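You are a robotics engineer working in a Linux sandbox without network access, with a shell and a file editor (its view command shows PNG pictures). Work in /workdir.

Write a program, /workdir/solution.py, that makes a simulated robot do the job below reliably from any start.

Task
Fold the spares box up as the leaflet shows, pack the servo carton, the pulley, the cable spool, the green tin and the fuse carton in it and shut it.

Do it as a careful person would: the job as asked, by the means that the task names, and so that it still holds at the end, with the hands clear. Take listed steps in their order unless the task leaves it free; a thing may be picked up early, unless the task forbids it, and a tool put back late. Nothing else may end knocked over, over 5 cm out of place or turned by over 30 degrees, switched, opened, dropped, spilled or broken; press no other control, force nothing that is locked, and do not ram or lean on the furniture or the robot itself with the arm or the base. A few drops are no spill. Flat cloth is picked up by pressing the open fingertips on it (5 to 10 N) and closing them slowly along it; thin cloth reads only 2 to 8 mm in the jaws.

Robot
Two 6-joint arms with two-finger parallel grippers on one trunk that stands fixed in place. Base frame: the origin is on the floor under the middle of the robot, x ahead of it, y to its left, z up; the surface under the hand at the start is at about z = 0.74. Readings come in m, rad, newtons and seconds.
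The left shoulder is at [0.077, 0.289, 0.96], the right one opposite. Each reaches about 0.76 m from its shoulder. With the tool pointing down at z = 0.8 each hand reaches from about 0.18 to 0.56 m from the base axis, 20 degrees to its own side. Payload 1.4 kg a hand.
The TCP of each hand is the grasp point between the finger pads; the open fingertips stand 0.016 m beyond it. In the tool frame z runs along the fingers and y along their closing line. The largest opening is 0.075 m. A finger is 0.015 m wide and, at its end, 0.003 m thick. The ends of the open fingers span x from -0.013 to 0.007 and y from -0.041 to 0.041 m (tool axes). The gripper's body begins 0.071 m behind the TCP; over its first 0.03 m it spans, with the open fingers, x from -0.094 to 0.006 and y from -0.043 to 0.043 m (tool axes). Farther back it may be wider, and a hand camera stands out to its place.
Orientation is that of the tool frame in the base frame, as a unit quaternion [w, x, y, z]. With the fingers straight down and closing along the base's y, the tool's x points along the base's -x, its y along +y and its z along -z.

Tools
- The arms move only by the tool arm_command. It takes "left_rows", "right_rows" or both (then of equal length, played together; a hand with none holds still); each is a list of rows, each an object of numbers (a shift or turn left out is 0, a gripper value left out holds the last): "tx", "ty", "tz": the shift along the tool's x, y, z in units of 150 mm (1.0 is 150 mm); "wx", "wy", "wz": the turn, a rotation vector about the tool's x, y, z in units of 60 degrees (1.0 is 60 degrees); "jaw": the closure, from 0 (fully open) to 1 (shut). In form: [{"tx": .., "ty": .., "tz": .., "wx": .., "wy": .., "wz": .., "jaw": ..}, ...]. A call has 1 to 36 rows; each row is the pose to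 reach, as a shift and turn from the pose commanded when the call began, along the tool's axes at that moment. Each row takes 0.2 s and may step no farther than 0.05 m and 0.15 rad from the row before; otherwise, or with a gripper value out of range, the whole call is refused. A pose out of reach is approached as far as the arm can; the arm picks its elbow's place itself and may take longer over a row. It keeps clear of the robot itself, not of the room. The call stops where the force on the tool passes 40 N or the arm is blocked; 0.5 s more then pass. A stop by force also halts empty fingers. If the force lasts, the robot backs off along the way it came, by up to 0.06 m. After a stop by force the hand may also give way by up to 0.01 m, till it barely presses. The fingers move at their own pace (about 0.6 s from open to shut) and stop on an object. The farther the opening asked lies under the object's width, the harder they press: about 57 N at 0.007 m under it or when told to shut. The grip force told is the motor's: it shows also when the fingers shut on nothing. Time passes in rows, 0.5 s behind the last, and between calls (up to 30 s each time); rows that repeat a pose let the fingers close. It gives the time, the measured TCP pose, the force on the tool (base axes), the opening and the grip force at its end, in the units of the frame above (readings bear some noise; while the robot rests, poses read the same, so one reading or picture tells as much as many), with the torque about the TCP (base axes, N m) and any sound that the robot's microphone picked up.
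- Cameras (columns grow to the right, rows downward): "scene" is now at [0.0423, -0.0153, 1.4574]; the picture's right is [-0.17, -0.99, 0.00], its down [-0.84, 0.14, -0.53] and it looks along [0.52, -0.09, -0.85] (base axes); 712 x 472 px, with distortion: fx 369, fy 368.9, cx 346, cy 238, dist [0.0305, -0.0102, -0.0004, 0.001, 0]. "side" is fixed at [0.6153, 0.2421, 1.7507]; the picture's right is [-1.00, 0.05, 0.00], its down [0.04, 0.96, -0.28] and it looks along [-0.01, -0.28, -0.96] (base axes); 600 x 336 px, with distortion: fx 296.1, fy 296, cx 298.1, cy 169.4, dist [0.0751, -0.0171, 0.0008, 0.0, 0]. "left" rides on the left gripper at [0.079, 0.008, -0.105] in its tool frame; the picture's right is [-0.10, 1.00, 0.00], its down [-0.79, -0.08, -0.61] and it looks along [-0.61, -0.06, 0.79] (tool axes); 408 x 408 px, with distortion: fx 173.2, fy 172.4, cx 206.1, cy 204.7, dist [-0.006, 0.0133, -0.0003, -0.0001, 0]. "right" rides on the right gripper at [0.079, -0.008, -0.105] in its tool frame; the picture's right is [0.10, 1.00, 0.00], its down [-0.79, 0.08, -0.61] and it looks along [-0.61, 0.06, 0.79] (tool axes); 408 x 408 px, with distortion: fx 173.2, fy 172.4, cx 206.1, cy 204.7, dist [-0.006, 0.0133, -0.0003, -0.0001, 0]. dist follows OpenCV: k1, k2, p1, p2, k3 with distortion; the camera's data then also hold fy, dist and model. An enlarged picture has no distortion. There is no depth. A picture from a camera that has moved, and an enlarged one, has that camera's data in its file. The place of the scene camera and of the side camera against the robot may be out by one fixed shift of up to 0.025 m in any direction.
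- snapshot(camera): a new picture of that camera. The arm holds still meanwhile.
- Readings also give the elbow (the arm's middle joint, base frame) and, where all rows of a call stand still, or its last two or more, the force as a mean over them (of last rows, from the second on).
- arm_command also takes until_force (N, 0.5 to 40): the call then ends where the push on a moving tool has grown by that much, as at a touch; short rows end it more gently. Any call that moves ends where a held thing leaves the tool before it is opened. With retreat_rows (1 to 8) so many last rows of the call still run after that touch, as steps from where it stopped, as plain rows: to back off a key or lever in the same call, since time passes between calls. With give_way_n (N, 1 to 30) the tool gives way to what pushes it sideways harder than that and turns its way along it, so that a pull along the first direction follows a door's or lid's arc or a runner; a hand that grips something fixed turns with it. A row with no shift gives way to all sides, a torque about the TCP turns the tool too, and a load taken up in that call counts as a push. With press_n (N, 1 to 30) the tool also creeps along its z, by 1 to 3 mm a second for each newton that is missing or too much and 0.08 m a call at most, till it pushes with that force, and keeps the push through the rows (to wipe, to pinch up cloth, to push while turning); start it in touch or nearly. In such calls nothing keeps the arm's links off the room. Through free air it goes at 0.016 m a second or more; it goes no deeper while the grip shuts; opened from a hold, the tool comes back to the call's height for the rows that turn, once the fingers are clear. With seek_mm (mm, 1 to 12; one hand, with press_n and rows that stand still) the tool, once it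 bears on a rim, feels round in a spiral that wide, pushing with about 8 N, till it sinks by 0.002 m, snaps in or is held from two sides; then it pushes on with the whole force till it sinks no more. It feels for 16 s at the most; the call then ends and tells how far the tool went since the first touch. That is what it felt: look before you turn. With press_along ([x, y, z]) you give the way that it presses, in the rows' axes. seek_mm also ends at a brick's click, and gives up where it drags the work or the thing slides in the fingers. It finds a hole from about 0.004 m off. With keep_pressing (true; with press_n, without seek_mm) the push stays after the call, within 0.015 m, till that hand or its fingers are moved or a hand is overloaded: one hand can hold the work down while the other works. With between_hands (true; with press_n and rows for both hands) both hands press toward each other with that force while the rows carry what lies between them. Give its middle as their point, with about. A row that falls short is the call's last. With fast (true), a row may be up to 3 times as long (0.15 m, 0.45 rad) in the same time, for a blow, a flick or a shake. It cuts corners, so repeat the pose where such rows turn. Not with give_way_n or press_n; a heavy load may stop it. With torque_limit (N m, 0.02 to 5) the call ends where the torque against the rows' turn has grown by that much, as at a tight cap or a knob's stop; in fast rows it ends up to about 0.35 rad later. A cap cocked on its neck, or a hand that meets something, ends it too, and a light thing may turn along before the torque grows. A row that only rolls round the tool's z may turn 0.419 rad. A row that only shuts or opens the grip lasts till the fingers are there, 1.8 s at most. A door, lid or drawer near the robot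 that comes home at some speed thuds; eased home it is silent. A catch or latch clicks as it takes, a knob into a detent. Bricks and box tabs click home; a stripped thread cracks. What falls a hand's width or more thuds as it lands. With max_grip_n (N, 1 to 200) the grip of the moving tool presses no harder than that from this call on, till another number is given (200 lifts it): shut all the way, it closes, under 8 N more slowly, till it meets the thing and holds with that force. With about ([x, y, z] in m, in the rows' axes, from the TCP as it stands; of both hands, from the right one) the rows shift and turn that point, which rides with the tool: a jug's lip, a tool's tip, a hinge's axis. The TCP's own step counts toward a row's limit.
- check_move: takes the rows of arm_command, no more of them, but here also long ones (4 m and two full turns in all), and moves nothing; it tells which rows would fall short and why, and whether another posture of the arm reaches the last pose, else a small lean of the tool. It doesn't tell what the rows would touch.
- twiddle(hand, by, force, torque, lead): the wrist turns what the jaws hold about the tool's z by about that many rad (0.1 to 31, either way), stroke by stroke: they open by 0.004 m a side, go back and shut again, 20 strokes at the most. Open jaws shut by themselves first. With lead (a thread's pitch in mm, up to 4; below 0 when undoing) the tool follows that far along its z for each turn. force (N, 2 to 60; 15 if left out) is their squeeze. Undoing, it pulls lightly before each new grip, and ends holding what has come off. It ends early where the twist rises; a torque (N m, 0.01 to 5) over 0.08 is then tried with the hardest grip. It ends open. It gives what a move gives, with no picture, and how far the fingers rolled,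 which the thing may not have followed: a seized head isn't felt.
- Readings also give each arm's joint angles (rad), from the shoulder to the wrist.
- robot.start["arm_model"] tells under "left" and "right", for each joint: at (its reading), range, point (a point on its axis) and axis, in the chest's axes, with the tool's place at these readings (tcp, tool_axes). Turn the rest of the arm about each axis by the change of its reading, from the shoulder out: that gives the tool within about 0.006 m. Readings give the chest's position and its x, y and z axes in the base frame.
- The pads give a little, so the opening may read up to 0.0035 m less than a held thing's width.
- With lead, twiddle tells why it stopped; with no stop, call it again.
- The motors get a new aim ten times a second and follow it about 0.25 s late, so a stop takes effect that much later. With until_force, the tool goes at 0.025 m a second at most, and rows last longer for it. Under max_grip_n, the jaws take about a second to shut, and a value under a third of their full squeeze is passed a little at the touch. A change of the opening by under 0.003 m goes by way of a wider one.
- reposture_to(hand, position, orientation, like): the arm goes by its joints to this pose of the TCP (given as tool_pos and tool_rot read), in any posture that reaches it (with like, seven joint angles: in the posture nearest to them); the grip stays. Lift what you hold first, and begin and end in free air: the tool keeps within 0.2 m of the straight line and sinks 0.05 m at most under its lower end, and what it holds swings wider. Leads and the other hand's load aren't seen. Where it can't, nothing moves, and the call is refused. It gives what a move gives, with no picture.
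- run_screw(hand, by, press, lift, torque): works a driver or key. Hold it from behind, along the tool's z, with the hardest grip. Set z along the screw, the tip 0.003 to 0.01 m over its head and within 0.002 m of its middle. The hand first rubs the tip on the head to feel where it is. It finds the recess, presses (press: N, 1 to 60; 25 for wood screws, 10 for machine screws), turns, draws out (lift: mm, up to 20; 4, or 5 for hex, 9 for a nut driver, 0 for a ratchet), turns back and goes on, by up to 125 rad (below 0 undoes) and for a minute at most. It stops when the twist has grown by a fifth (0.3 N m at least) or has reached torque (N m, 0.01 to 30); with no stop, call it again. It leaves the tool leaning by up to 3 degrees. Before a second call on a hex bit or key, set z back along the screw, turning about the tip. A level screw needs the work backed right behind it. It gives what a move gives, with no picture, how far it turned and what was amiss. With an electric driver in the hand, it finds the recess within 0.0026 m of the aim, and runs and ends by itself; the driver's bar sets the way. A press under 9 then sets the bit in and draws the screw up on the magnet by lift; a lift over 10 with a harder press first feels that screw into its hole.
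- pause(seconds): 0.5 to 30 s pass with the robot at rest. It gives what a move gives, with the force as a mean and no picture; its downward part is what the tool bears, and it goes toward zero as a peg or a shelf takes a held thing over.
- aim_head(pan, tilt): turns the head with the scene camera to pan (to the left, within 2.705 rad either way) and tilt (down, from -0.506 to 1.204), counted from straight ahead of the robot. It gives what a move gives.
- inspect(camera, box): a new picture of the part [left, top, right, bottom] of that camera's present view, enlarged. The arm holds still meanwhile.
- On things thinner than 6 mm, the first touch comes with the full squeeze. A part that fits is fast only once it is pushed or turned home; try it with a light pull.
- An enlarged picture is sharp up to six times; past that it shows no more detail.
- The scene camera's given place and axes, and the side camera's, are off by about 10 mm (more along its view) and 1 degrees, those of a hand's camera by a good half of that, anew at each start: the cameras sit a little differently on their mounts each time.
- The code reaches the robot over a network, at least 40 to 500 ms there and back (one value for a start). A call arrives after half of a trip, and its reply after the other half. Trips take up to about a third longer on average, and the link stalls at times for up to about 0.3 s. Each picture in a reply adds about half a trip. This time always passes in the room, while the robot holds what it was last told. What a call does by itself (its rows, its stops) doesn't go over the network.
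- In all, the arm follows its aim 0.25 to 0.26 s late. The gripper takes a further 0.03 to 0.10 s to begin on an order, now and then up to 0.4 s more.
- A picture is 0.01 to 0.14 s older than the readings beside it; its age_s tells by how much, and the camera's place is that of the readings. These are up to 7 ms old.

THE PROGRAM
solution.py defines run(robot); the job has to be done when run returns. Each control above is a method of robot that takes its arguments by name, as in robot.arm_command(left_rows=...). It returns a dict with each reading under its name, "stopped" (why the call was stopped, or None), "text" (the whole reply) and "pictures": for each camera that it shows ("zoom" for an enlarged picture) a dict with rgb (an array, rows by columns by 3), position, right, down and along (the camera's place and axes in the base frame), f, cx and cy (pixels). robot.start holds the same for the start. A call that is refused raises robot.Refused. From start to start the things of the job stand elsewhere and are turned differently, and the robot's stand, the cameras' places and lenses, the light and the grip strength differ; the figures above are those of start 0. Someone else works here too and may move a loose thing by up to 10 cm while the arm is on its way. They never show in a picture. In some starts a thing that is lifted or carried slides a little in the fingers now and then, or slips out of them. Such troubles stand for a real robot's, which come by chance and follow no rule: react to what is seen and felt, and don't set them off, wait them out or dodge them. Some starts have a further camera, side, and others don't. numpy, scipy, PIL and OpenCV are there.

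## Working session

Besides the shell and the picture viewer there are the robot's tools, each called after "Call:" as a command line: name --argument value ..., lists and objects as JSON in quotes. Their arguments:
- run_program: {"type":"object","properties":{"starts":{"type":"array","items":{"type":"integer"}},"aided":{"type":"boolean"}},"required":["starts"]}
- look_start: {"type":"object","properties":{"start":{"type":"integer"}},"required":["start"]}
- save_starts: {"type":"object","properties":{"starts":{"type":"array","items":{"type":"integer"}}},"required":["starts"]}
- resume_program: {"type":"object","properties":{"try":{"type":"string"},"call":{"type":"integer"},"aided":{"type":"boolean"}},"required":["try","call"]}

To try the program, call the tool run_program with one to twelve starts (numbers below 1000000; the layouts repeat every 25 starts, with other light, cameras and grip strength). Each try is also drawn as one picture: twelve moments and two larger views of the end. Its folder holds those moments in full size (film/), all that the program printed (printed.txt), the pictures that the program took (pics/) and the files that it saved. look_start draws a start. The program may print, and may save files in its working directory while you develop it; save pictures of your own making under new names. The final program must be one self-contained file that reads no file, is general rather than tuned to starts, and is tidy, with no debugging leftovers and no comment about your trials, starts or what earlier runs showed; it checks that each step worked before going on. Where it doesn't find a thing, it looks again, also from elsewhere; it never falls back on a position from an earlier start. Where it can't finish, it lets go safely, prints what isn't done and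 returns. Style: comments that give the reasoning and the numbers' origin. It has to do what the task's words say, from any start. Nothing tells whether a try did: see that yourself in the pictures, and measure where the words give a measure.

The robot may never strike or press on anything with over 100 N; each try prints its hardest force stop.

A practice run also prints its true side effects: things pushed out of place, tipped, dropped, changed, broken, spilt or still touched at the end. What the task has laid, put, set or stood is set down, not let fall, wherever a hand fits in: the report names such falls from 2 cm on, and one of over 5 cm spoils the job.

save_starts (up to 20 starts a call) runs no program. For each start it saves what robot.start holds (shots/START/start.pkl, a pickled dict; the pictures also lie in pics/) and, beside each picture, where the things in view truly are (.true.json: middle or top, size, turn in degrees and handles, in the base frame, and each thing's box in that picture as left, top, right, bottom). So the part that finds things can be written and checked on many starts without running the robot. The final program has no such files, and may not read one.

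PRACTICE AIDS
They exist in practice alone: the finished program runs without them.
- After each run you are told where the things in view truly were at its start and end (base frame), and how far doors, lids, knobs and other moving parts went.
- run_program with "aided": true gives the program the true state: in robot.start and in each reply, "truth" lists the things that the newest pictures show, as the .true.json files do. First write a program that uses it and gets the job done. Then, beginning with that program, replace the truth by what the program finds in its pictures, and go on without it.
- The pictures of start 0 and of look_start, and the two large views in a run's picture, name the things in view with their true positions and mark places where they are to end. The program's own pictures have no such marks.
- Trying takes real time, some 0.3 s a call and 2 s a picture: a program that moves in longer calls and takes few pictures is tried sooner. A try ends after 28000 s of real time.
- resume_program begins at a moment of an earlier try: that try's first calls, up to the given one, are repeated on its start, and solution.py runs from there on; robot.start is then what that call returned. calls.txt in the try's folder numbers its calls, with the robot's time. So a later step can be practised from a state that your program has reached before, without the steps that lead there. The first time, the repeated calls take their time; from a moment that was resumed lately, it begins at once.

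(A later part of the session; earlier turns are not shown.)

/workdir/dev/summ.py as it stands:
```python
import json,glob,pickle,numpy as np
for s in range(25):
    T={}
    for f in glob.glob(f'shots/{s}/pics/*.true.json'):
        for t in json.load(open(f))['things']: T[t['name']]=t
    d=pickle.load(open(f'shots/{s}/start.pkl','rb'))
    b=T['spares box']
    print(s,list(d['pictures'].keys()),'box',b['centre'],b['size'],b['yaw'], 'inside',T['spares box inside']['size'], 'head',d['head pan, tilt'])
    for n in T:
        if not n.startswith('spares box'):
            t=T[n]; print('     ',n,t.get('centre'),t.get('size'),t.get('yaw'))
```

Call:
run_program --starts '[18]' --aided true

```text
start 18: the program ran to its end; ended at 13 s after 21 calls; force stops 0; side effects: none; picture: runs/004_start18/film.png
truly, at the start (base frame, m): spares box middle [0.395, -0.195, 0.741], turned -89.0 degrees; servo carton middle [0.52, 0.086, 0.757], turned 168.0 degrees; spares box inside top [0.397, -0.195, 0.743], turned -89.0 degrees; pulley middle [0.423, 0.112, 0.756], turned 168.0 degrees; cable spool middle [0.543, 0.183, 0.756], turned 168.0 degrees; green tin middle [0.448, 0.229, 0.756], turned 168.0 degrees; fuse carton middle [0.553, 0.276, 0.755], turned 168.0 degrees; spares tray middle [0.493, 0.189, 0.746], turned 168.0 degrees; spares box left front ear middle [0.292, -0.063, 0.741], turned to -0.0 degrees (shut 90.0, open 0.0); spares box inner wall middle [0.245, -0.197, 0.741], turned to 0.0 degrees (shut 90.0, open 0.0); spares box wall top middle [0.27, -0.197, 0.741], turned to -0.0 degrees (shut 90.0, open 0.0); spares box front wall middle [0.296, -0.197, 0.741], turned to -0.0 degrees (shut 90.0, open 0.0); spares box left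 side middle [0.394, -0.061, 0.741], turned to 0.0 degrees (shut 90.0, open 0.0); spares box right front ear middle [0.295, -0.331, 0.741], turned to -0.0 degrees (shut 90.0, open 0.0); spares box left back ear middle [0.492, -0.06, 0.741], turned to 0.0 degrees (shut 90.0, open 0.0); spares box back wall middle [0.495, -0.194, 0.741], turned to -0.0 degrees (shut 90.0, open 0.0)
truly, at the end (base frame, m): spares box middle [0.395, -0.195, 0.741], turned -89.0 degrees; servo carton middle [0.52, 0.086, 0.757], turned 168.0 degrees; spares box inside top [0.397, -0.195, 0.743], turned -89.0 degrees; pulley middle [0.423, 0.112, 0.756], turned 168.0 degrees; cable spool middle [0.543, 0.183, 0.756], turned 168.0 degrees; green tin middle [0.448, 0.229, 0.756], turned 168.0 degrees; fuse carton middle [0.553, 0.276, 0.755], turned 168.0 degrees; spares box right front ear middle [0.295, -0.331, 0.741], turned to -0.0 degrees (shut 90.0, open 0.0); spares box right side middle [0.397, -0.33, 0.741], turned to 0.0 degrees (shut 90.0, open 0.0); spares tray middle [0.493, 0.189, 0.746], turned 168.0 degrees; yellow duster middle [0.507, -0.651, 0.756]; spares box right back ear middle [0.496, -0.328, 0.741], turned to 0.0 degrees (shut 90.0, open 0.0); spares box inner wall middle [0.245, -0.197, 0.741], turned to 0.0 degrees (shut 90.0, open 0.0); spares box wall top middle [0.27, -0.197, 0.741], turned to -0.0 degrees (shut 90.0, open 0.0); wash dish middle [0.511, -0.649, 0.753], turned -90.0 degrees; spares box front wall middle [0.296, -0.197, 0.741], turned to -0.0 degrees (shut 90.0, open 0.0)
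truly, parts that move: spares box left front ear turns from 90 (shut) to 0 (open) degrees: -0 at the start, -0 to -0 on the way, -0 at the end; spares box inner wall turns from 90 (shut) to 0 (open) degrees: 0 at the start, 0 to 0 on the way, 0 at the end; spares box wall top turns from 90 (shut) to 0 (open) degrees: -0 at the start, -0 to -0 on the way, -0 at the end; spares box front wall turns from 90 (shut) to 0 (open) degrees: -0 at the start, -0 to -0 on the way, -0 at the end; spares box left side turns from 90 (shut) to 0 (open) degrees: 0 at the start, 0 to 0 on the way, 0 at the end; spares box right front ear turns from 90 (shut) to 0 (open) degrees: -0 at the start, -0 to -0 on the way, -0 at the end; spares box left back ear turns from 90 (shut) to 0 (open) degrees: 0 at the start, 0 to 0 on the way, 0 at the end; spares box back wall turns from 90 (shut) to 0 (open) degrees: -0 at the start, -0 to -0 on the way, -0 at the end
```

```bash
cd /workdir/runs/004_start18; ls pics; python3 -c "
import json
for k,v in json.load(open('truth.json')).items(): print(v)
from PIL import Image
M=Image.new('RGB',(712*2,475*3))
for i in range(6): M.paste(Image.open(f'pics/{i+6:03d}_zoom.png'),((i%2)*712,(i//2)*475))
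M.save('/workdir/dev/a.png')
M=Image.new('RGB',(712*2,475*3))
for i in range(6): M.paste(Image.open(f'pics/{i+15:03d}_zoom.png'),((i//3)*712,(i%3)*475))
M.save('/workdir/dev/b.png')
"
```

```text
000_left.json
000_left.png
000_right.json
000_right.png
000_scene.json
000_scene.png
000_side.json
000_side.png
004_scene.json
004_scene.png
005_zoom.json
005_zoom.png
006_zoom.json
006_zoom.png
007_zoom.json
007_zoom.png
008_zoom.json
008_zoom.png
009_zoom.json
009_zoom.png
010_zoom.json
010_zoom.png
011_zoom.json
011_zoom.png
013_scene.json
013_scene.png
014_zoom.json
014_zoom.png
015_zoom.json
015_zoom.png
016_zoom.json
016_zoom.png
017_zoom.json
017_zoom.png
018_zoom.json
018_zoom.png
019_zoom.json
019_zoom.png
020_zoom.json
020_zoom.png
021_side.json
021_side.png
{'name': 'spares box', 'centre': [0.395, -0.195, 0.741], 'size': [0.223, 0.153, 0.003], 'yaw': -89.0, 'tilt': 0, 'foot_top_z': [0.74, 0.743]}
{'name': 'servo carton', 'centre': [0.52, 0.086, 0.757], 'size': [0.056, 0.042, 0.026], 'yaw': 168.0, 'tilt': 0, 'foot_top_z': [0.744, 0.77]}
{'name': 'spares box inside', 'top': [0.397, -0.195, 0.743], 'size': [0.196, 0.116], 'yaw': -89.0}
{'name': 'pulley', 'centre': [0.423, 0.112, 0.756], 'size': [0.048, 0.048, 0.024], 'yaw': 168.0, 'tilt': 0, 'foot_top_z': [0.744, 0.768]}
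{'name': 'cable spool', 'centre': [0.543, 0.183, 0.756], 'size': [0.042, 0.042, 0.024], 'yaw': 168.0, 'tilt': 0, 'foot_top_z': [0.744, 0.768]}
{'name': 'green tin', 'centre': [0.448, 0.229, 0.756], 'size': [0.039, 0.039, 0.025], 'yaw': 168.0, 'tilt': 0, 'foot_top_z': [0.744, 0.769]}
{'name': 'fuse carton', 'centre': [0.553, 0.276, 0.755], 'size': [0.046, 0.032, 0.022], 'yaw': 168.0, 'tilt': 0, 'foot_top_z': [0.744, 0.766]}
{'name': 'spares box right front ear', 'centre': [0.295, -0.331, 0.741], 'handles': [[0.273, -0.327, 0.741]], 'moves': 'turns', 'axis': [-0.01, 1.0, 0.0], 'pivot': [0.324, -0.331, 0.741], 'now': -0.0, 'shut_open': [90.0, 0.0]}
{'name': 'spares box right side', 'centre': [0.397, -0.33, 0.741], 'moves': 'turns', 'axis': [-1.0, -0.01, 0.0], 'pivot': [0.397, -0.307, 0.741], 'now': 0.0, 'shut_open': [90.0, 0.0]}
{'name': 'spares tray', 'centre': [0.493, 0.189, 0.746], 'size': [0.22, 0.3, 0.012], 'yaw': 168.0, 'tilt': 0, 'foot_top_z': [0.74, 0.752]}
{'name': 'yellow duster', 'centre': [0.507, -0.651, 0.756], 'corners': [[0.419, -0.546, 0.745], [0.421, -0.748, 0.756], [0.608, -0.752, 0.745], [0.613, -0.546, 0.745]], 'top_z': 0.788}
{'name': 'spares box right back ear', 'centre': [0.496, -0.328, 0.741], 'handles': [[0.515, -0.324, 0.741]], 'moves': 'turns', 'axis': [0.01, -1.0, 0.0], 'pivot': [0.47, -0.329, 0.741], 'now': 0.0, 'shut_open': [90.0, 0.0]}
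{'name': 'spares box inner wall', 'centre': [0.245, -0.197, 0.741], 'handles': [[0.231, -0.197, 0.741]], 'moves': 'turns', 'axis': [-0.01, 1.0, 0.0], 'pivot': [0.267, -0.197, 0.741], 'now': 0.0, 'shut_open': [90.0, 0.0]}
{'name': 'spares box wall top', 'centre': [0.27, -0.197, 0.741], 'moves': 'turns', 'axis': [-0.01, 1.0, 0.0], 'pivot': [0.274, -0.197, 0.741], 'now': -0.0, 'shut_open': [90.0, 0.0]}
{'name': 'wash dish', 'centre': [0.511, -0.649, 0.753], 'size': [0.216, 0.216, 0.026], 'yaw': -90.0, 'tilt': 0, 'foot_top_z': [0.74, 0.766]}
{'name': 'spares box front wall', 'centre': [0.296, -0.197, 0.741], 'moves': 'turns', 'axis': [-0.01, 1.0, 0.0], 'pivot': [0.319, -0.196, 0.741], 'now': -0.0, 'shut_open': [90.0, 0.0]}
```

View /workdir/dev/a.png

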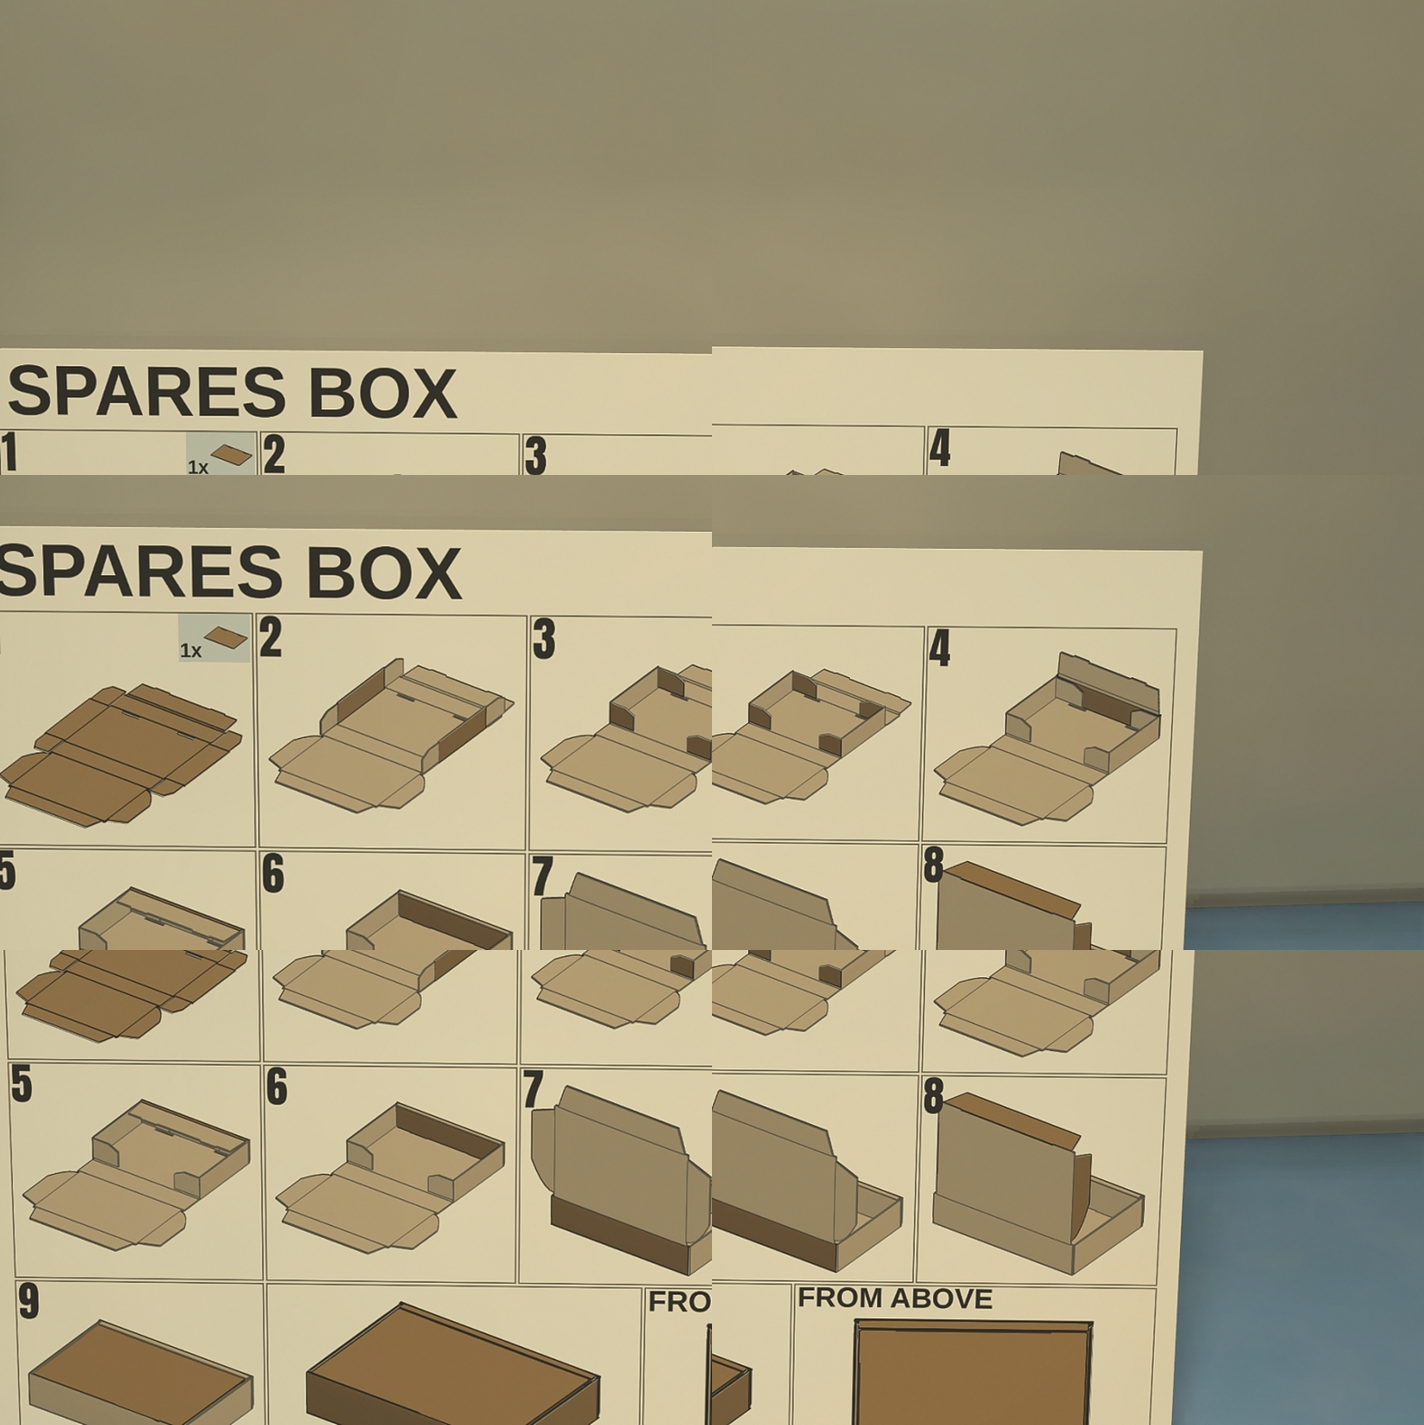

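View /workdir/dev/b.png

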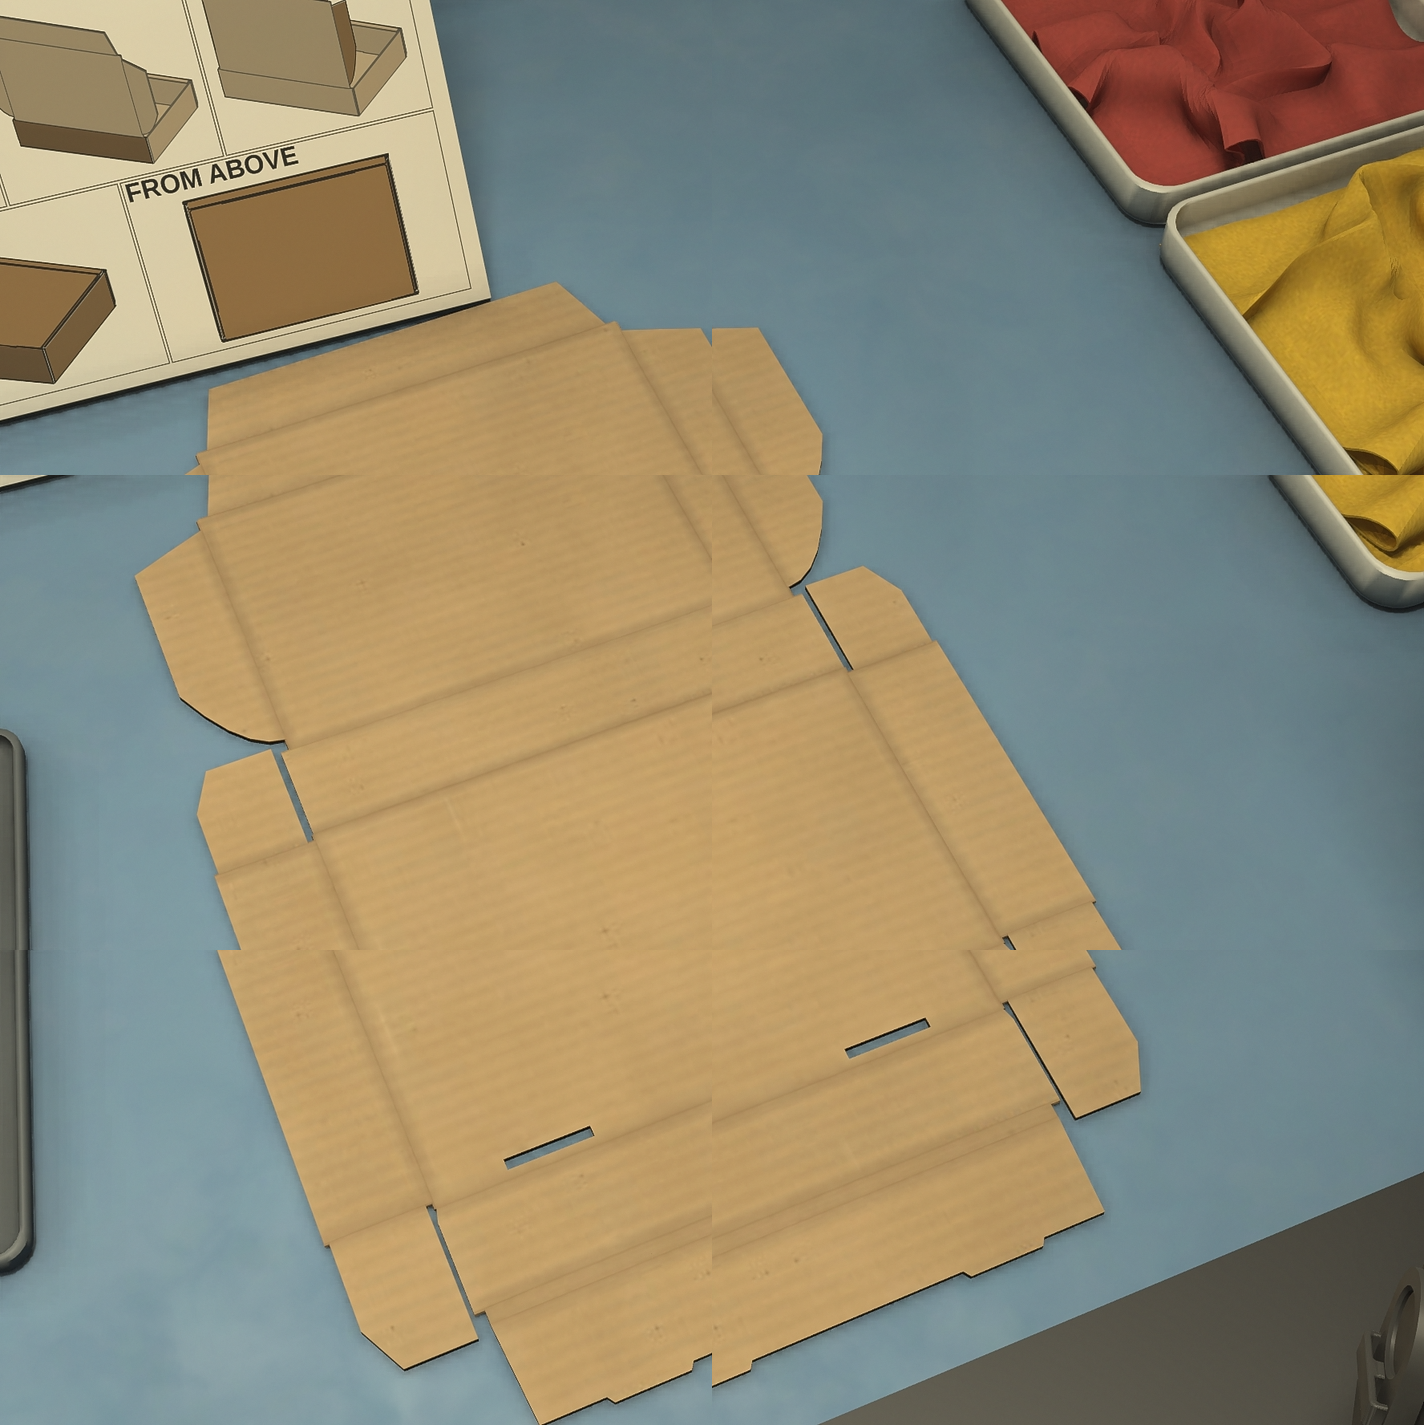

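```bash
cd /workdir; python3 -c "
import cv2,scipy,numpy;print(cv2.__version__,scipy.__version__,numpy.__version__)"; which gcc g++ cc
cat > dev/kin.py <<'E'
import pickle,numpy as np
from scipy.spatial.transform import Rotation as Rot
np.set_printoptions(precision=4,suppress=True,linewidth=160)
for s in (0,5,16):
  d=pickle.load(open(f'/workdir/shots/{s}/start.pkl','rb'))
  for h in ('left','right'):
    m=d['arm_model'][h]
    q0=np.array(m['at']); P=np.array(m['point']); A=np.array(m['axis'])
    q=np.array([0,0,0,np.pi/2,0,np.pi/2,0])
    R=np.eye(3);t=np.zeros(3);pts=[];ax=[]
    for i in range(7):
        if i==2: continue
        a=R@A[i];p=R@P[i]+t;pts.append(p);ax.append(a)
        r=Rot.from_rotvec(a/np.linalg.norm(a)*(q[i]-q0[i])).as_matrix()
        R=r@R;t=r@(t-p)+p
    print(s,h);print(np.c_[pts,ax]);print(R@m['tcp']+t);print(R@np.array(m['tool_axes']).T)
E
python3 dev/kin.py | head -48
```

```text
4.12.0 1.16.1 2.3.5
0 left
[[ 0.06    0.3    -0.0409  0.      0.     -1.    ]
 [ 0.08    0.3     0.     -0.0001  1.      0.    ]
 [ 0.08    0.3     0.264  -0.0001  1.      0.    ]
 [ 0.325   0.3     0.324  -0.0001  1.      0.    ]
 [ 0.3991  0.3     0.3634  0.0002  0.      1.    ]
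 [ 0.4343  0.3     0.324  -1.     -0.      0.0002]]
[0.5653 0.3    0.28  ]
[[-0.0002 -0.      1.    ]
 [ 0.      1.      0.    ]
 [-1.      0.     -0.0002]]
0 right
[[ 0.06   -0.3    -0.0409  0.      0.      1.    ]
 [ 0.08   -0.3     0.      0.      1.      0.    ]
 [ 0.08   -0.3     0.264   0.      1.      0.    ]
 [ 0.325  -0.3     0.324   0.      1.      0.    ]
 [ 0.3991 -0.3     0.3635 -0.0002  0.     -1.    ]
 [ 0.4343 -0.3001  0.324   1.     -0.     -0.0001]]
[ 0.5653 -0.3     0.2799]
[[-0.0001  0.      1.    ]
 [ 0.0001  1.     -0.    ]
 [-1.      0.0001 -0.0001]]
5 left
[[ 0.06    0.3    -0.0409  0.      0.     -1.    ]
 [ 0.08    0.3    -0.     -0.0001  0.9999  0.    ]
 [ 0.08    0.2999  0.264  -0.0001  0.9999  0.    ]
 [ 0.325   0.3     0.3239 -0.0001  0.9999  0.    ]
 [ 0.399   0.3     0.3634  0.0002 -0.      1.    ]
 [ 0.4343  0.3001  0.3239 -1.     -0.0001  0.0002]]
[0.5652 0.3    0.2799]
[[-0.0002 -0.0001  1.    ]
 [-0.      1.      0.0001]
 [-1.     -0.0001 -0.0002]]
5 right
[[ 0.06   -0.3    -0.0409  0.      0.      1.    ]
 [ 0.08   -0.3    -0.      0.0001  1.      0.    ]
 [ 0.08   -0.3     0.264   0.0001  1.      0.    ]
 [ 0.325  -0.3     0.3241  0.0001  1.     -0.    ]
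 [ 0.399  -0.3001  0.3636  0.0001 -0.0001 -1.0001]
 [ 0.4343 -0.2999  0.3241  1.     -0.0001  0.0001]]
[ 0.5653 -0.2999  0.2802]
[[ 0.0001 -0.      1.    ]
 [-0.0001  1.     -0.0001]
 [-1.      0.      0.0001]]
16 left
[[ 0.06    0.3    -0.0409  0.      0.     -1.    ]
 [ 0.08    0.2999  0.      0.0001  1.      0.    ]
 [ 0.08    0.3     0.264   0.0001  1.     -0.    ]which: no gcc in (/usr/local/sbin:/usr/local/bin:/usr/sbin:/usr/bin:/sbin:/bin)
which: no g++ in (/usr/local/sbin:/usr/local/bin:/usr/sbin:/usr/bin:/sbin:/bin)
which: no cc in (/usr/local/sbin:/usr/local/bin:/usr/sbin:/usr/bin:/sbin:/bin)
```

```bash
cd /workdir; cat > solution.py <<'E'
import numpy as np, json, time
from PIL import Image
def P(tag,r,h='right'):
    print(tag,r['time_s'],r[h+'_tool_pos'],r[h+'_tool_rot'],r[h+'_ft_force'],r[h+'_grip_width'],r['stopped'],list(r['pictures'].keys()))
def run(robot):
    print([a for a in dir(robot) if not a.startswith('_')])
    r=robot.reposture_to(hand='left',position=[0.25,0.3,1.0],orientation=[0,0,1,0])
    t=time.time()
    r=robot.reposture_to(hand='right',position=[0.395,-0.195,0.85],orientation=[0,0,1,0]);P('rep',r)
    print(time.time()-t);t=time.time()
    r=robot.arm_command(right_rows=[{'tz':0.1},{'tz':0.2},{'tz':0.3,'jaw':1}]);P('down 45',r)
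    print(r['text'])
    print(time.time()-t);t=time.time()
    r=robot.pause(seconds=1);P('pause',r)
    print(robot.check_move(right_rows=[{'tx':-3.0}])['text'])
    print(robot.check_move(right_rows=[{'tx':-.3}]))
    r=robot.arm_command(right_rows=[{'tz':0.1*i,'jaw':1} for i in range(1,6)],until_force=5);P('touch',r)
    print(r['text'])
    print(time.time()-t);t=time.time()
    r=robot.pause(seconds=1);P('pause',r)
    for k in range(4):
        r=robot.arm_command(right_rows=[{'tz':0.002/.15}]*3);P('push 2',r)
    for k in range(7):
        r=robot.arm_command(right_rows=[{'tz':-0.002/.15}]*3);P('back 2',r)
    r=robot.snapshot(camera='right')
    print(time.time()-t);t=time.time()
    r=robot.snapshot(camera='right')
    print(time.time()-t);t=time.time()
    r=robot.inspect(camera='right',box=[140,140,280,280])
    print(time.time()-t);t=time.time()
    r=robot.arm_command(right_rows=[{'tz':-0.1*i,'jaw':0} for i in range(1,6)]);P('up',r)
    for k in range(5):
        r=robot.arm_command(right_rows=[{'tx':-0.002/.15}]*1);P('fwd 2',r)
    for k in range(5):
        r=robot.arm_command(right_rows=[{'tx':0.002/.15}]*1);P('bwd 2',r)
    for k in range(5):
        r=robot.arm_command(right_rows=[{'ty':0.002/.15}]*1);P('left 2',r)
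    for k in range(5):
        r=robot.arm_command(right_rows=[{'ty':-0.002/.15}]*1);P('right 2',r)
    r=robot.snapshot(camera='right')
    r=robot.inspect(camera='right',box=[120,140,300,320])
    r=robot.arm_command(right_rows=[{'tx':-0.3*i} for i in range(1,11)]);P('far',r)
    print(r['text'])
    r=robot.arm_command(right_rows=[{'tx':0.3*i} for i in range(1,3)]);P('back 90',r)
E
```

```text
(no output)
```

Call:
run_program --starts '[18]'

```text
start 18: the program ran to its end; ended at 53 s after 47 calls; force stops 0; side effects: none; picture: runs/005_start18/film.png
truly, at the start (base frame, m): spares box middle [0.395, -0.195, 0.741], turned -89.0 degrees; servo carton middle [0.52, 0.086, 0.757], turned 168.0 degrees; spares box inside top [0.397, -0.195, 0.743], turned -89.0 degrees; pulley middle [0.423, 0.112, 0.756], turned 168.0 degrees; cable spool middle [0.543, 0.183, 0.756], turned 168.0 degrees; green tin middle [0.448, 0.229, 0.756], turned 168.0 degrees; fuse carton middle [0.553, 0.276, 0.755], turned 168.0 degrees; spares tray middle [0.493, 0.189, 0.746], turned 168.0 degrees; spares box left front ear middle [0.292, -0.063, 0.741], turned to -0.0 degrees (shut 90.0, open 0.0); spares box inner wall middle [0.245, -0.197, 0.741], turned to 0.0 degrees (shut 90.0, open 0.0); spares box wall top middle [0.27, -0.197, 0.741], turned to -0.0 degrees (shut 90.0, open 0.0); spares box front wall middle [0.296, -0.197, 0.741], turned to -0.0 degrees (shut 90.0, open 0.0); spares box left side middle [0.394, -0.061, 0.741], turned to 0.0 degrees (shut 90.0, open 0.0); spares box right front ear middle [0.295, -0.331, 0.741], turned to -0.0 degrees (shut 90.0, open 0.0); spares box left back ear middle [0.492, -0.06, 0.741], turned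 to 0.0 degrees (shut 90.0, open 0.0); spares box back wall middle [0.495, -0.194, 0.741], turned to -0.0 degrees (shut 90.0, open 0.0)
truly, at the end (base frame, m): spares box middle [0.395, -0.195, 0.741], turned -89.0 degrees; servo carton middle [0.52, 0.086, 0.757], turned 168.0 degrees; spares box inside top [0.397, -0.195, 0.743], turned -89.0 degrees; pulley middle [0.423, 0.112, 0.756], turned 168.0 degrees; cable spool middle [0.543, 0.183, 0.756], turned 168.0 degrees; green tin middle [0.448, 0.229, 0.756], turned 168.0 degrees; fuse carton middle [0.553, 0.276, 0.755], turned 168.0 degrees; spares box back wall middle [0.495, -0.194, 0.742], turned to 0.0 degrees (shut 90.0, open 0.0); spares box right side middle [0.397, -0.33, 0.742], turned to 0.0 degrees (shut 90.0, open 0.0); spares box right back ear middle [0.496, -0.328, 0.742], turned to 0.0 degrees (shut 90.0, open 0.0); spares box front wall middle [0.296, -0.197, 0.741], turned to -0.0 degrees (shut 90.0, open 0.0); spares box left side middle [0.394, -0.061, 0.742], turned to 0.0 degrees (shut 90.0, open 0.0); spares box lid middle [0.589, -0.193, 0.742], turned to -0.0 degrees (shut 90.0, open 0.0); spares box left back ear middle [0.492, -0.06, 0.742], turned to 0.0 degrees (shut 90.0, open 0.0); spares box wall top middle [0.27, -0.197, 0.742], turned to -0.0 degrees (shut 90.0, open 0.0); spares box right front ear middle [0.295, -0.331, 0.742], turned to -0.0 degrees (shut 90.0, open 0.0)
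truly, parts that move: spares box left front ear turns from 90 (shut) to 0 (open) degrees: -0 at the start, -0 to -0 on the way, -0 at the end; spares box inner wall turns from 90 (shut) to 0 (open) degrees: 0 at the start, 0 to 0 on the way, -0 at the end; spares box wall top turns from 90 (shut) to 0 (open) degrees: -0 at the start, -0 to -0 on the way, -0 at the end; spares box front wall turns from 90 (shut) to 0 (open) degrees: -0 at the start, -0 to -0 on the way, -0 at the end; spares box left side turns from 90 (shut) to 0 (open) degrees: 0 at the start, 0 to 0 on the way, 0 at the end; spares box right front ear turns from 90 (shut) to 0 (open) degrees: -0 at the start, -0 to -0 on the way, -0 at the end; spares box left back ear turns from 90 (shut) to 0 (open) degrees: 0 at the start, 0 to 0 on the way, 0 at the end; spares box back wall turns from 90 (shut) to 0 (open) degrees: -0 at the start, -0 to -0 on the way, 0 at the end
.004, 0.001, 1.0, -0.001] [0.6, 0.6, 0.1] 0.0749 None []
bwd 2 37.5 [0.3982, -0.1944, 0.8373] [-0.004, 0.0, 1.0, -0.001] [2.5, 0.4, -1.4] 0.0749 None []
bwd 2 38.5 [0.3964, -0.1949, 0.8376] [-0.004, 0.0, 1.0, -0.002] [1.1, 0.2, 0.0] 0.0749 None []
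bwd 2 39.5 [0.3947, -0.1952, 0.8368] [-0.004, 0.0, 1.0, -0.001] [1.1, 0.4, -0.3] 0.0749 None []
left 2 40.4 [0.394, -0.1941, 0.8368] [-0.004, 0.001, 1.0, -0.002] [0.6, -0.2, -0.4] 0.0749 None []
left 2 41.4 [0.3938, -0.1922, 0.8371] [-0.004, 0.001, 1.0, -0.001] [1.0, 0.3, -0.7] 0.0749 None []
left 2 42.3 [0.3939, -0.1909, 0.8372] [-0.004, 0.001, 1.0, -0.001] [-1.4, 0.4, -0.3] 0.0749 None []
left 2 43.3 [0.3942, -0.1884, 0.8374] [-0.003, 0.001, 1.0, -0.001] [-0.1, 0.8, 0.4] 0.0749 None []
left 2 44.3 [0.395, -0.186, 0.8385] [-0.001, 0.001, 1.0, 0.0] [0.3, 0.2, -0.2] 0.0749 None []
right 2 45.2 [0.3953, -0.187, 0.8384] [-0.001, 0.002, 1.0, 0.0] [-0.2, -0.5, 0.8] 0.0749 None []
right 2 46.3 [0.3954, -0.1881, 0.8382] [-0.001, 0.002, 1.0, 0.0] [0.7, 0.3, 0.3] 0.0749 None []
right 2 47.2 [0.395, -0.1895, 0.8383] [-0.002, 0.002, 1.0, -0.001] [0.5, 0.3, -0.6] 0.0749 None []
right 2 48.2 [0.3944, -0.1914, 0.8375] [-0.003, 0.002, 1.0, -0.001] [1.1, -0.4, -0.5] 0.0749 None []
right 2 49.2 [0.3945, -0.1939, 0.8367] [-0.003, 0.001, 1.0, -0.001] [2.0, 1.2, 0.6] 0.0749 None []
far 51.8 [0.5626, -0.1866, 0.8411] [0.077, 0.001, 0.997, 0.015] [-3.1, -1.0, -0.1] 0.0749 None []
time_s: 51.8
left_tool_pos: [0.2507, 0.3003, 1.0005]
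left_tool_rot: [0.001, -0.002, 1.0, 0.002]
left_ft_force: [-0.2, 0.3, 0.1]
left_wrist_torque: [0.01, 0.01, 0.02]
left_grip_width: 0.0752
left_grip_force: 0.0
left_joint angles: [0.0, -0.141, 0.0, 1.876, 1.405, 1.574, 0.003]
left_elbow: [0.044, 0.2995, 1.2199]
right_tool_pos: [0.5626, -0.1866, 0.8411]
right_tool_rot: [0.077, 0.001, 0.997, 0.015]
right_ft_force: [-3.1, -1.0, -0.1]
right_wrist_torque: [0.04, -0.33, -0.01]
right_grip_width: 0.0749
right_grip_force: 0.0
right_joint angles: [0.204, 1.285, 0.0, 0.325, 1.377, 1.573, 0.206]
right_elbow: [0.3272, -0.245, 1.0366]
right hand out of reach, approached as far as the arm can: row 4 (row 4: joint 4 at its end (1 is at the shoulder); short by 0.046 m and 0.0 rad)
right joints allow a turn about the tool's z of: [1.92, -2.269]
chest position: [-0.0, -0.0001, 0.9599]
chest axes: [[1.0, 0.0, 0.0], [0.0, 1.0, 0.0], [0.0, 0.0, 1.0]]
head pan, tilt: [-0.108, 1.068]
back 90 53.0 [0.4384, -0.1952, 0.8359] [-0.005, -0.001, 1.0, -0.002] [3.9, 1.0, 0.1] 0.0749 None []
```

```bash
cd /workdir/runs/005_start18; grep -v -E '^(left_|chest|head)' printed.txt | cut -c1-400 | head -64; ls pics; python3 -c "
from PIL import Image
import glob
fs=sorted(glob.glob('pics/0[1-9]*.png'))
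print(fs,[Image.open(f).size for f in fs])
M=Image.new('RGB',(408*4,408))
for i,f in enumerate(fs[1:]): M.paste(Image.open(f),(i*408,0))
M.save('/workdir/dev/a.png')"
```

```text
['Refused', 'start']
rep 2.4 [0.3953, -0.1952, 0.8445] [-0.005, 0.003, 1.0, 0.0] [-0.2, -0.4, -0.3] 0.075 None []
0.7472033500671387
down 45 4.3 [0.3953, -0.1954, 0.8062] [0.002, 0.001, 1.0, 0.001] [1.4, -0.5, 0.4] 0.0 None []
time_s: 4.3
right_tool_pos: [0.3953, -0.1954, 0.8062]
right_tool_rot: [0.002, 0.001, 1.0, 0.001]
right_ft_force: [1.4, -0.5, 0.4]
right_wrist_torque: [0.01, 0.01, -0.04]
right_grip_width: 0.0
right_grip_force: 38.2
right_joint angles: [0.269, 0.627, 0.0, 1.712, 0.799, 1.571, 0.271]
right_elbow: [0.23, -0.2535, 1.1754]
right joints allow a turn about the tool's z of: [1.745, -2.443]
1.0099530220031738
pause 6.1 [0.3952, -0.1954, 0.8062] [0.002, 0.001, 1.0, 0.001] [0.2, -0.1, 0.2] 0.0 None []
right hand would fall short: row 1 (row 1: the arm can't take that pose from this posture; short by 0.31 m and 0.0 rad; no clear posture reaches the last pose from here)
{'stopped': None, 'text': 'every row is in reach', 'every row is in reach': '', 'pictures': {}}
touch 9.9 [0.3954, -0.1955, 0.7602] [0.0, 0.001, 1.0, 0.0] [0.0, -0.1, 0.2] 0.0 stopped in row 5 (right hand): the force on the tool changed by as much as was asked; the commanded pose now lies on the row's line, as far along as the tool got []
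time_s: 9.9
right_tool_pos: [0.3954, -0.1955, 0.7602]
right_tool_rot: [0.0, 0.001, 1.0, 0.0]
right_ft_force: [0.0, -0.1, 0.2]
right_wrist_torque: [-0.01, 0.02, -0.02]
right_grip_width: 0.0
right_grip_force: 38.3
right_joint angles: [0.269, 0.728, 0.0, 1.754, 0.661, 1.571, 0.271]
right_elbow: [0.2483, -0.2471, 1.1574]
right joints allow a turn about the tool's z of: [1.745, -2.443]
stopped in row 5 (right hand): the force on the tool changed by as much as was asked; the commanded pose now lies on the row's line, as far along as the tool got
4.002716541290283
pause 11.7 [0.3953, -0.1954, 0.7597] [0.001, 0.001, 1.0, 0.0] [0.6, 0.4, 0.2] 0.0 None []
push 2 13.1 [0.3953, -0.195, 0.759] [0.002, 0.001, 1.0, 0.001] [-0.1, 0.6, 1.2] 0.0 None []
push 2 14.4 [0.3954, -0.195, 0.7588] [0.002, 0.001, 1.0, 0.001] [-0.8, -0.2, 1.6] 0.0 None []
push 2 15.7 [0.3955, -0.195, 0.7585] [0.003, 0.001, 1.0, 0.001] [-1.5, -0.4, 4.0] 0.0 None []
push 2 17.1 [0.3958, -0.1952, 0.7583] [0.003, 0.001, 1.0, 0.001] [-1.5, -0.4, 3.8] 0.0 None []
back 2 18.6 [0.3958, -0.195, 0.7584] [0.003, 0.001, 1.0, 0.001] [-0.3, -0.4, 3.6] 0.0 None []
back 2 20.0 [0.3957, -0.1951, 0.7587] [0.002, 0.001, 1.0, 0.001] [-0.6, 0.1, 2.3] 0.0 None []
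back 2 21.3 [0.3954, -0.195, 0.7588] [0.002, 0.001, 1.0, 0.001] [0.1, -1.0, 1.3] 0.0 None []
back 2 22.7 [0.3953, -0.1951, 0.759] [0.002, 0.001, 1.0, 0.001] [0.4, -0.4, 1.2] 0.0 None []
back 2 24.1 [0.395, -0.1953, 0.7592] [0.001, 0.001, 1.0, 0.0] [-0.9, 0.0, -0.3] 0.0 None []
back 2 25.4 [0.3945, -0.1952, 0.7597] [0.0, 0.001, 1.0, 0.0] [-0.1, 0.5, -0.3] 0.0 None []
back 2 26.8 [0.3934, -0.1955, 0.7605] [-0.003, 0.001, 1.0, -0.001] [0.1, 0.1, -0.2] 0.0 None []
14.560970783233643
0.815549373626709
0.6883447170257568
up 29.8 [0.392, -0.1953, 0.8353] [-0.003, -0.001, 1.0, -0.002] [-0.1, -0.5, -1.9] 0.0749 None []
fwd 2 30.7 [0.3957, -0.1961, 0.8378] [-0.001, 0.002, 1.0, 0.0] [-3.6, -0.7, -0.5] 0.0749 None []
fwd 2 31.7 [0.3988, -0.1942, 0.8397] [0.002, 0.0, 1.0, 0.0] [-2.0, -0.6, 0.3] 0.0749 None []
fwd 2 32.6 [0.4011, -0.1943, 0.8393] [0.002, 0.001, 1.0, 0.0] [-1.3, -0.8, -0.5] 0.0749 None []
fwd 2 33.6 [0.403, -0.1948, 0.8392] [0.002, 0.001, 1.0, 0.001] [-0.4, 0.3, -0.1] 0.0749 None []
fwd 2 34.6 [0.4049, -0.194, 0.8391] [0.001, 0.001, 1.0, 0.0] [-0.9, -0.2, -0.2] 0.0749 None []
bwd 2 35.5 [0.4045, -0.1939, 0.839] [0.002, 0.001, 1.0, 0.0] [2.7, 0.7, -1.1] 0.0749 None []
bwd 2 36.5 [0.401, -0.1947, 0.8368] [-0.004, 0.001, 1.0, -0.001] [0.6, 0.6, 0.1] 0.0749 None []
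bwd 2 37.5 [0.3982, -0.1944, 0.8373] [-0.004, 0.0, 1.0, -0.001] [2.5, 0.4, -1.4] 0.0749 None []
bwd 2 38.5 [0.3964, -0.1949, 0.8376] [-0.004, 0.0, 1.0, -0.002] [1.1, 0.2, 0.0] 0.0749 None []
bwd 2 39.5 [0.3947, -0.1952, 0.8368] [-0.004, 0.0, 1.0, -0.001] [1.1, 0.4, -0.3] 0.0749 None []
left 2 40.4 [0.394, -0.1941, 0.8368] [-0.004, 0.001, 1.0, -0.002] [0.6, -0.2, -0.4] 0.0749 None []
left 2 41.4 [0.3938, -0.1922, 0.8371] [-0.004, 0.001, 1.0, -0.001] [1.0, 0.3, -0.7] 0.0749 None []
left 2 42.3 [0.3939, -0.1909, 0.8372] [-0.004, 0.001, 1.0, -0.001] [-1.4, 0.4, -0.3] 0.0749 None []
left 2 43.3 [0.3942, -0.1884, 0.8374] [-0.003, 0.001, 1.0, -0.001] [-0.1, 0.8, 0.4] 0.0749 None []
left 2 44.3 [0.395, -0.186, 0.8385] [-0.001, 0.001, 1.0, 0.0] [0.3, 0.2, -0.2] 0.0749 None []
right 2 45.2 [0.3953, -0.187, 0.8384] [-0.001, 0.002, 1.0, 0.0] [-0.2, -0.5, 0.8] 0.0749 None []
right 2 46.3 [0.3954, -0.1881, 0.8382] [-0.001, 0.002, 1.0, 0.0] [0.7, 0.3, 0.3] 0.0749 None []
000_left.json
000_left.png
000_right.json
000_right.png
000_scene.json
000_scene.png
000_side.json
000_side.png
024_right.json
024_right.png
025_right.json
025_right.png
026_zoom.json
026_zoom.png
052_right.json
052_right.png
053_zoom.json
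053_zoom.png
['pics/024_right.png', 'pics/025_right.png', 'pics/026_zoom.png', 'pics/052_right.png', 'pics/053_zoom.png'] [(408, 408), (408, 408), (408, 408), (408, 408), (408, 408)]
```

View /workdir/dev/a.png

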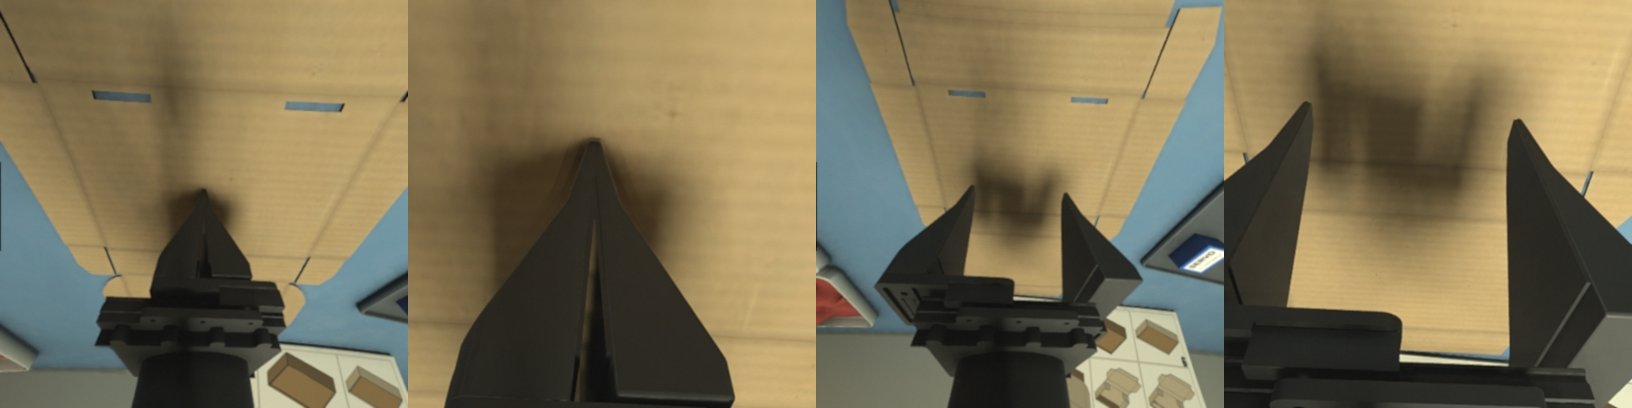

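```bash
cd /workdir; cat > dev/geo.py <<'E'
import json,glob,numpy as np,collections
np.set_printoptions(precision=1,suppress=True,linewidth=160)
acc=collections.defaultdict(list)
for s in range(25):
    T={}
    for f in glob.glob(f'shots/{s}/pics/*.true.json'):
        for t in json.load(open(f))['things']: T[t['name']]=t
    b=T['spares box'];c=np.array(b['centre'])
    a=np.radians(b['yaw'])
    if 'spares box inner wall' in T:
        d=np.array(T['spares box inner wall']['handles'][0])-c; a=np.arctan2(d[1],d[0])+np.pi/2
    R=np.array([[np.cos(a),np.sin(a),0],[-np.sin(a),np.cos(a),0],[0,0,1]])
    for n,t in T.items():
        if n.startswith('spares box'):
            for k in ('centre','pivot','top'):
                if k in t: acc[n,k].append(R@(np.array(t[k])-c))
            if 'handles' in t: acc[n,'h'].append(R@(np.array(t['handles'][0])-c))
for k in sorted(acc): print(k,len(acc[k]),np.mean(acc[k],0)*1000)
E
python3 dev/geo.py
cat > dev/rect.py <<'E'
import json,numpy as np,cv2
from PIL import Image
d='runs/004_start18/pics/'
c=np.array([.395,-.195]);a=np.radians(-89.3)
S=3000
xs=np.arange(-0.19,0.19,1/S);ys=np.arange(0.33,-0.2,-1/S)
X,Y=np.meshgrid(xs,ys)
W=np.stack([c[0]+X*np.cos(a)-Y*np.sin(a),c[1]+X*np.sin(a)+Y*np.cos(a),X*0+0.743],-1)
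out=np.zeros(X.shape+(3,),np.uint8)
for n in range(14,21):
    j=json.load(open(d+f'{n:03d}_zoom.json'));im=np.array(Image.open(d+f'{n:03d}_zoom.png').convert('RGB'))
    D=W-j['position'];z=D@j['along'];u=D@j['right']/z*j['f']+j['cx'];v=D@j['down']/z*j['f']+j['cy']
    ok=(u>1)&(u<710)&(v>1)&(v<473)
    r=cv2.remap(im,u.astype('f4'),v.astype('f4'),cv2.INTER_CUBIC);out[ok]=r[ok]
Image.fromarray(out).save('dev/rect.png');print(out.shape)
E
python3 dev/rect.py
```

```text
('spares box', 'centre') 25 [0. 0. 0.]
('spares box back wall', 'centre') 25 [ 0.1 99.3  0. ]
('spares box back wall', 'pivot') 25 [ 0.  76.5  0. ]
('spares box front wall', 'centre') 25 [ -0.1 -99.3   0. ]
('spares box front wall', 'pivot') 25 [ -0.1 -76.6   0. ]
('spares box inner wall', 'centre') 21 [   0.1 -150.6    0. ]
('spares box inner wall', 'h') 21 [   0.  -164.9    0. ]
('spares box inner wall', 'pivot') 21 [  -0.1 -128.4    0. ]
('spares box inside', 'top') 25 [0.1 1.7 2. ]
('spares box left back ear', 'centre') 15 [-133.7   98.9    0. ]
('spares box left back ear', 'h') 15 [-124.5  117.9    0. ]
('spares box left back ear', 'pivot') 15 [-134.6   73.4    0. ]
('spares box left front ear', 'centre') 22 [-133.9 -101.7    0. ]
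('spares box left front ear', 'h') 22 [-124.8 -123.9    0. ]
('spares box left front ear', 'pivot') 22 [-134.6  -73.1    0. ]
('spares box left lid wing', 'centre') 7 [-123.7  196.4    0. ]
('spares box left lid wing', 'h') 7 [-135.7  206.4    0. ]
('spares box left lid wing', 'pivot') 7 [-106.9  193.6    0. ]
('spares box left side', 'centre') 25 [-134.1    0.2    0. ]
('spares box left side', 'pivot') 25 [-111.4    0.     0. ]
('spares box lid', 'centre') 7 [  0.8 193.2   0. ]
('spares box lid', 'pivot') 7 [  0.4 121.7   0. ]
('spares box right back ear', 'centre') 12 [133.9  98.4   0. ]
('spares box right back ear', 'h') 12 [129.8 117.4   0. ]
('spares box right back ear', 'pivot') 12 [134.8  72.8   0. ]
('spares box right front ear', 'centre') 15 [ 134.2 -101.9    0. ]
('spares box right front ear', 'h') 15 [ 129.6 -124.     0. ]
('spares box right front ear', 'pivot') 15 [134.9 -73.3   0. ]
('spares box right lid wing', 'centre') 2 [124.4 195.7   0. ]
('spares box right lid wing', 'h') 2 [136.5 205.8   0. ]
('spares box right lid wing', 'pivot') 2 [107.7 193.3   0. ]
('spares box right side', 'centre') 18 [134.2  -0.3   0. ]
('spares box right side', 'pivot') 18 [111.5  -0.3   0. ]
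('spares box wall top', 'centre') 24 [  -0.2 -125.2    0. ]
('spares box wall top', 'pivot') 24 [  -0.  -121.6    0. ]
(1591, 1140, 3)
```

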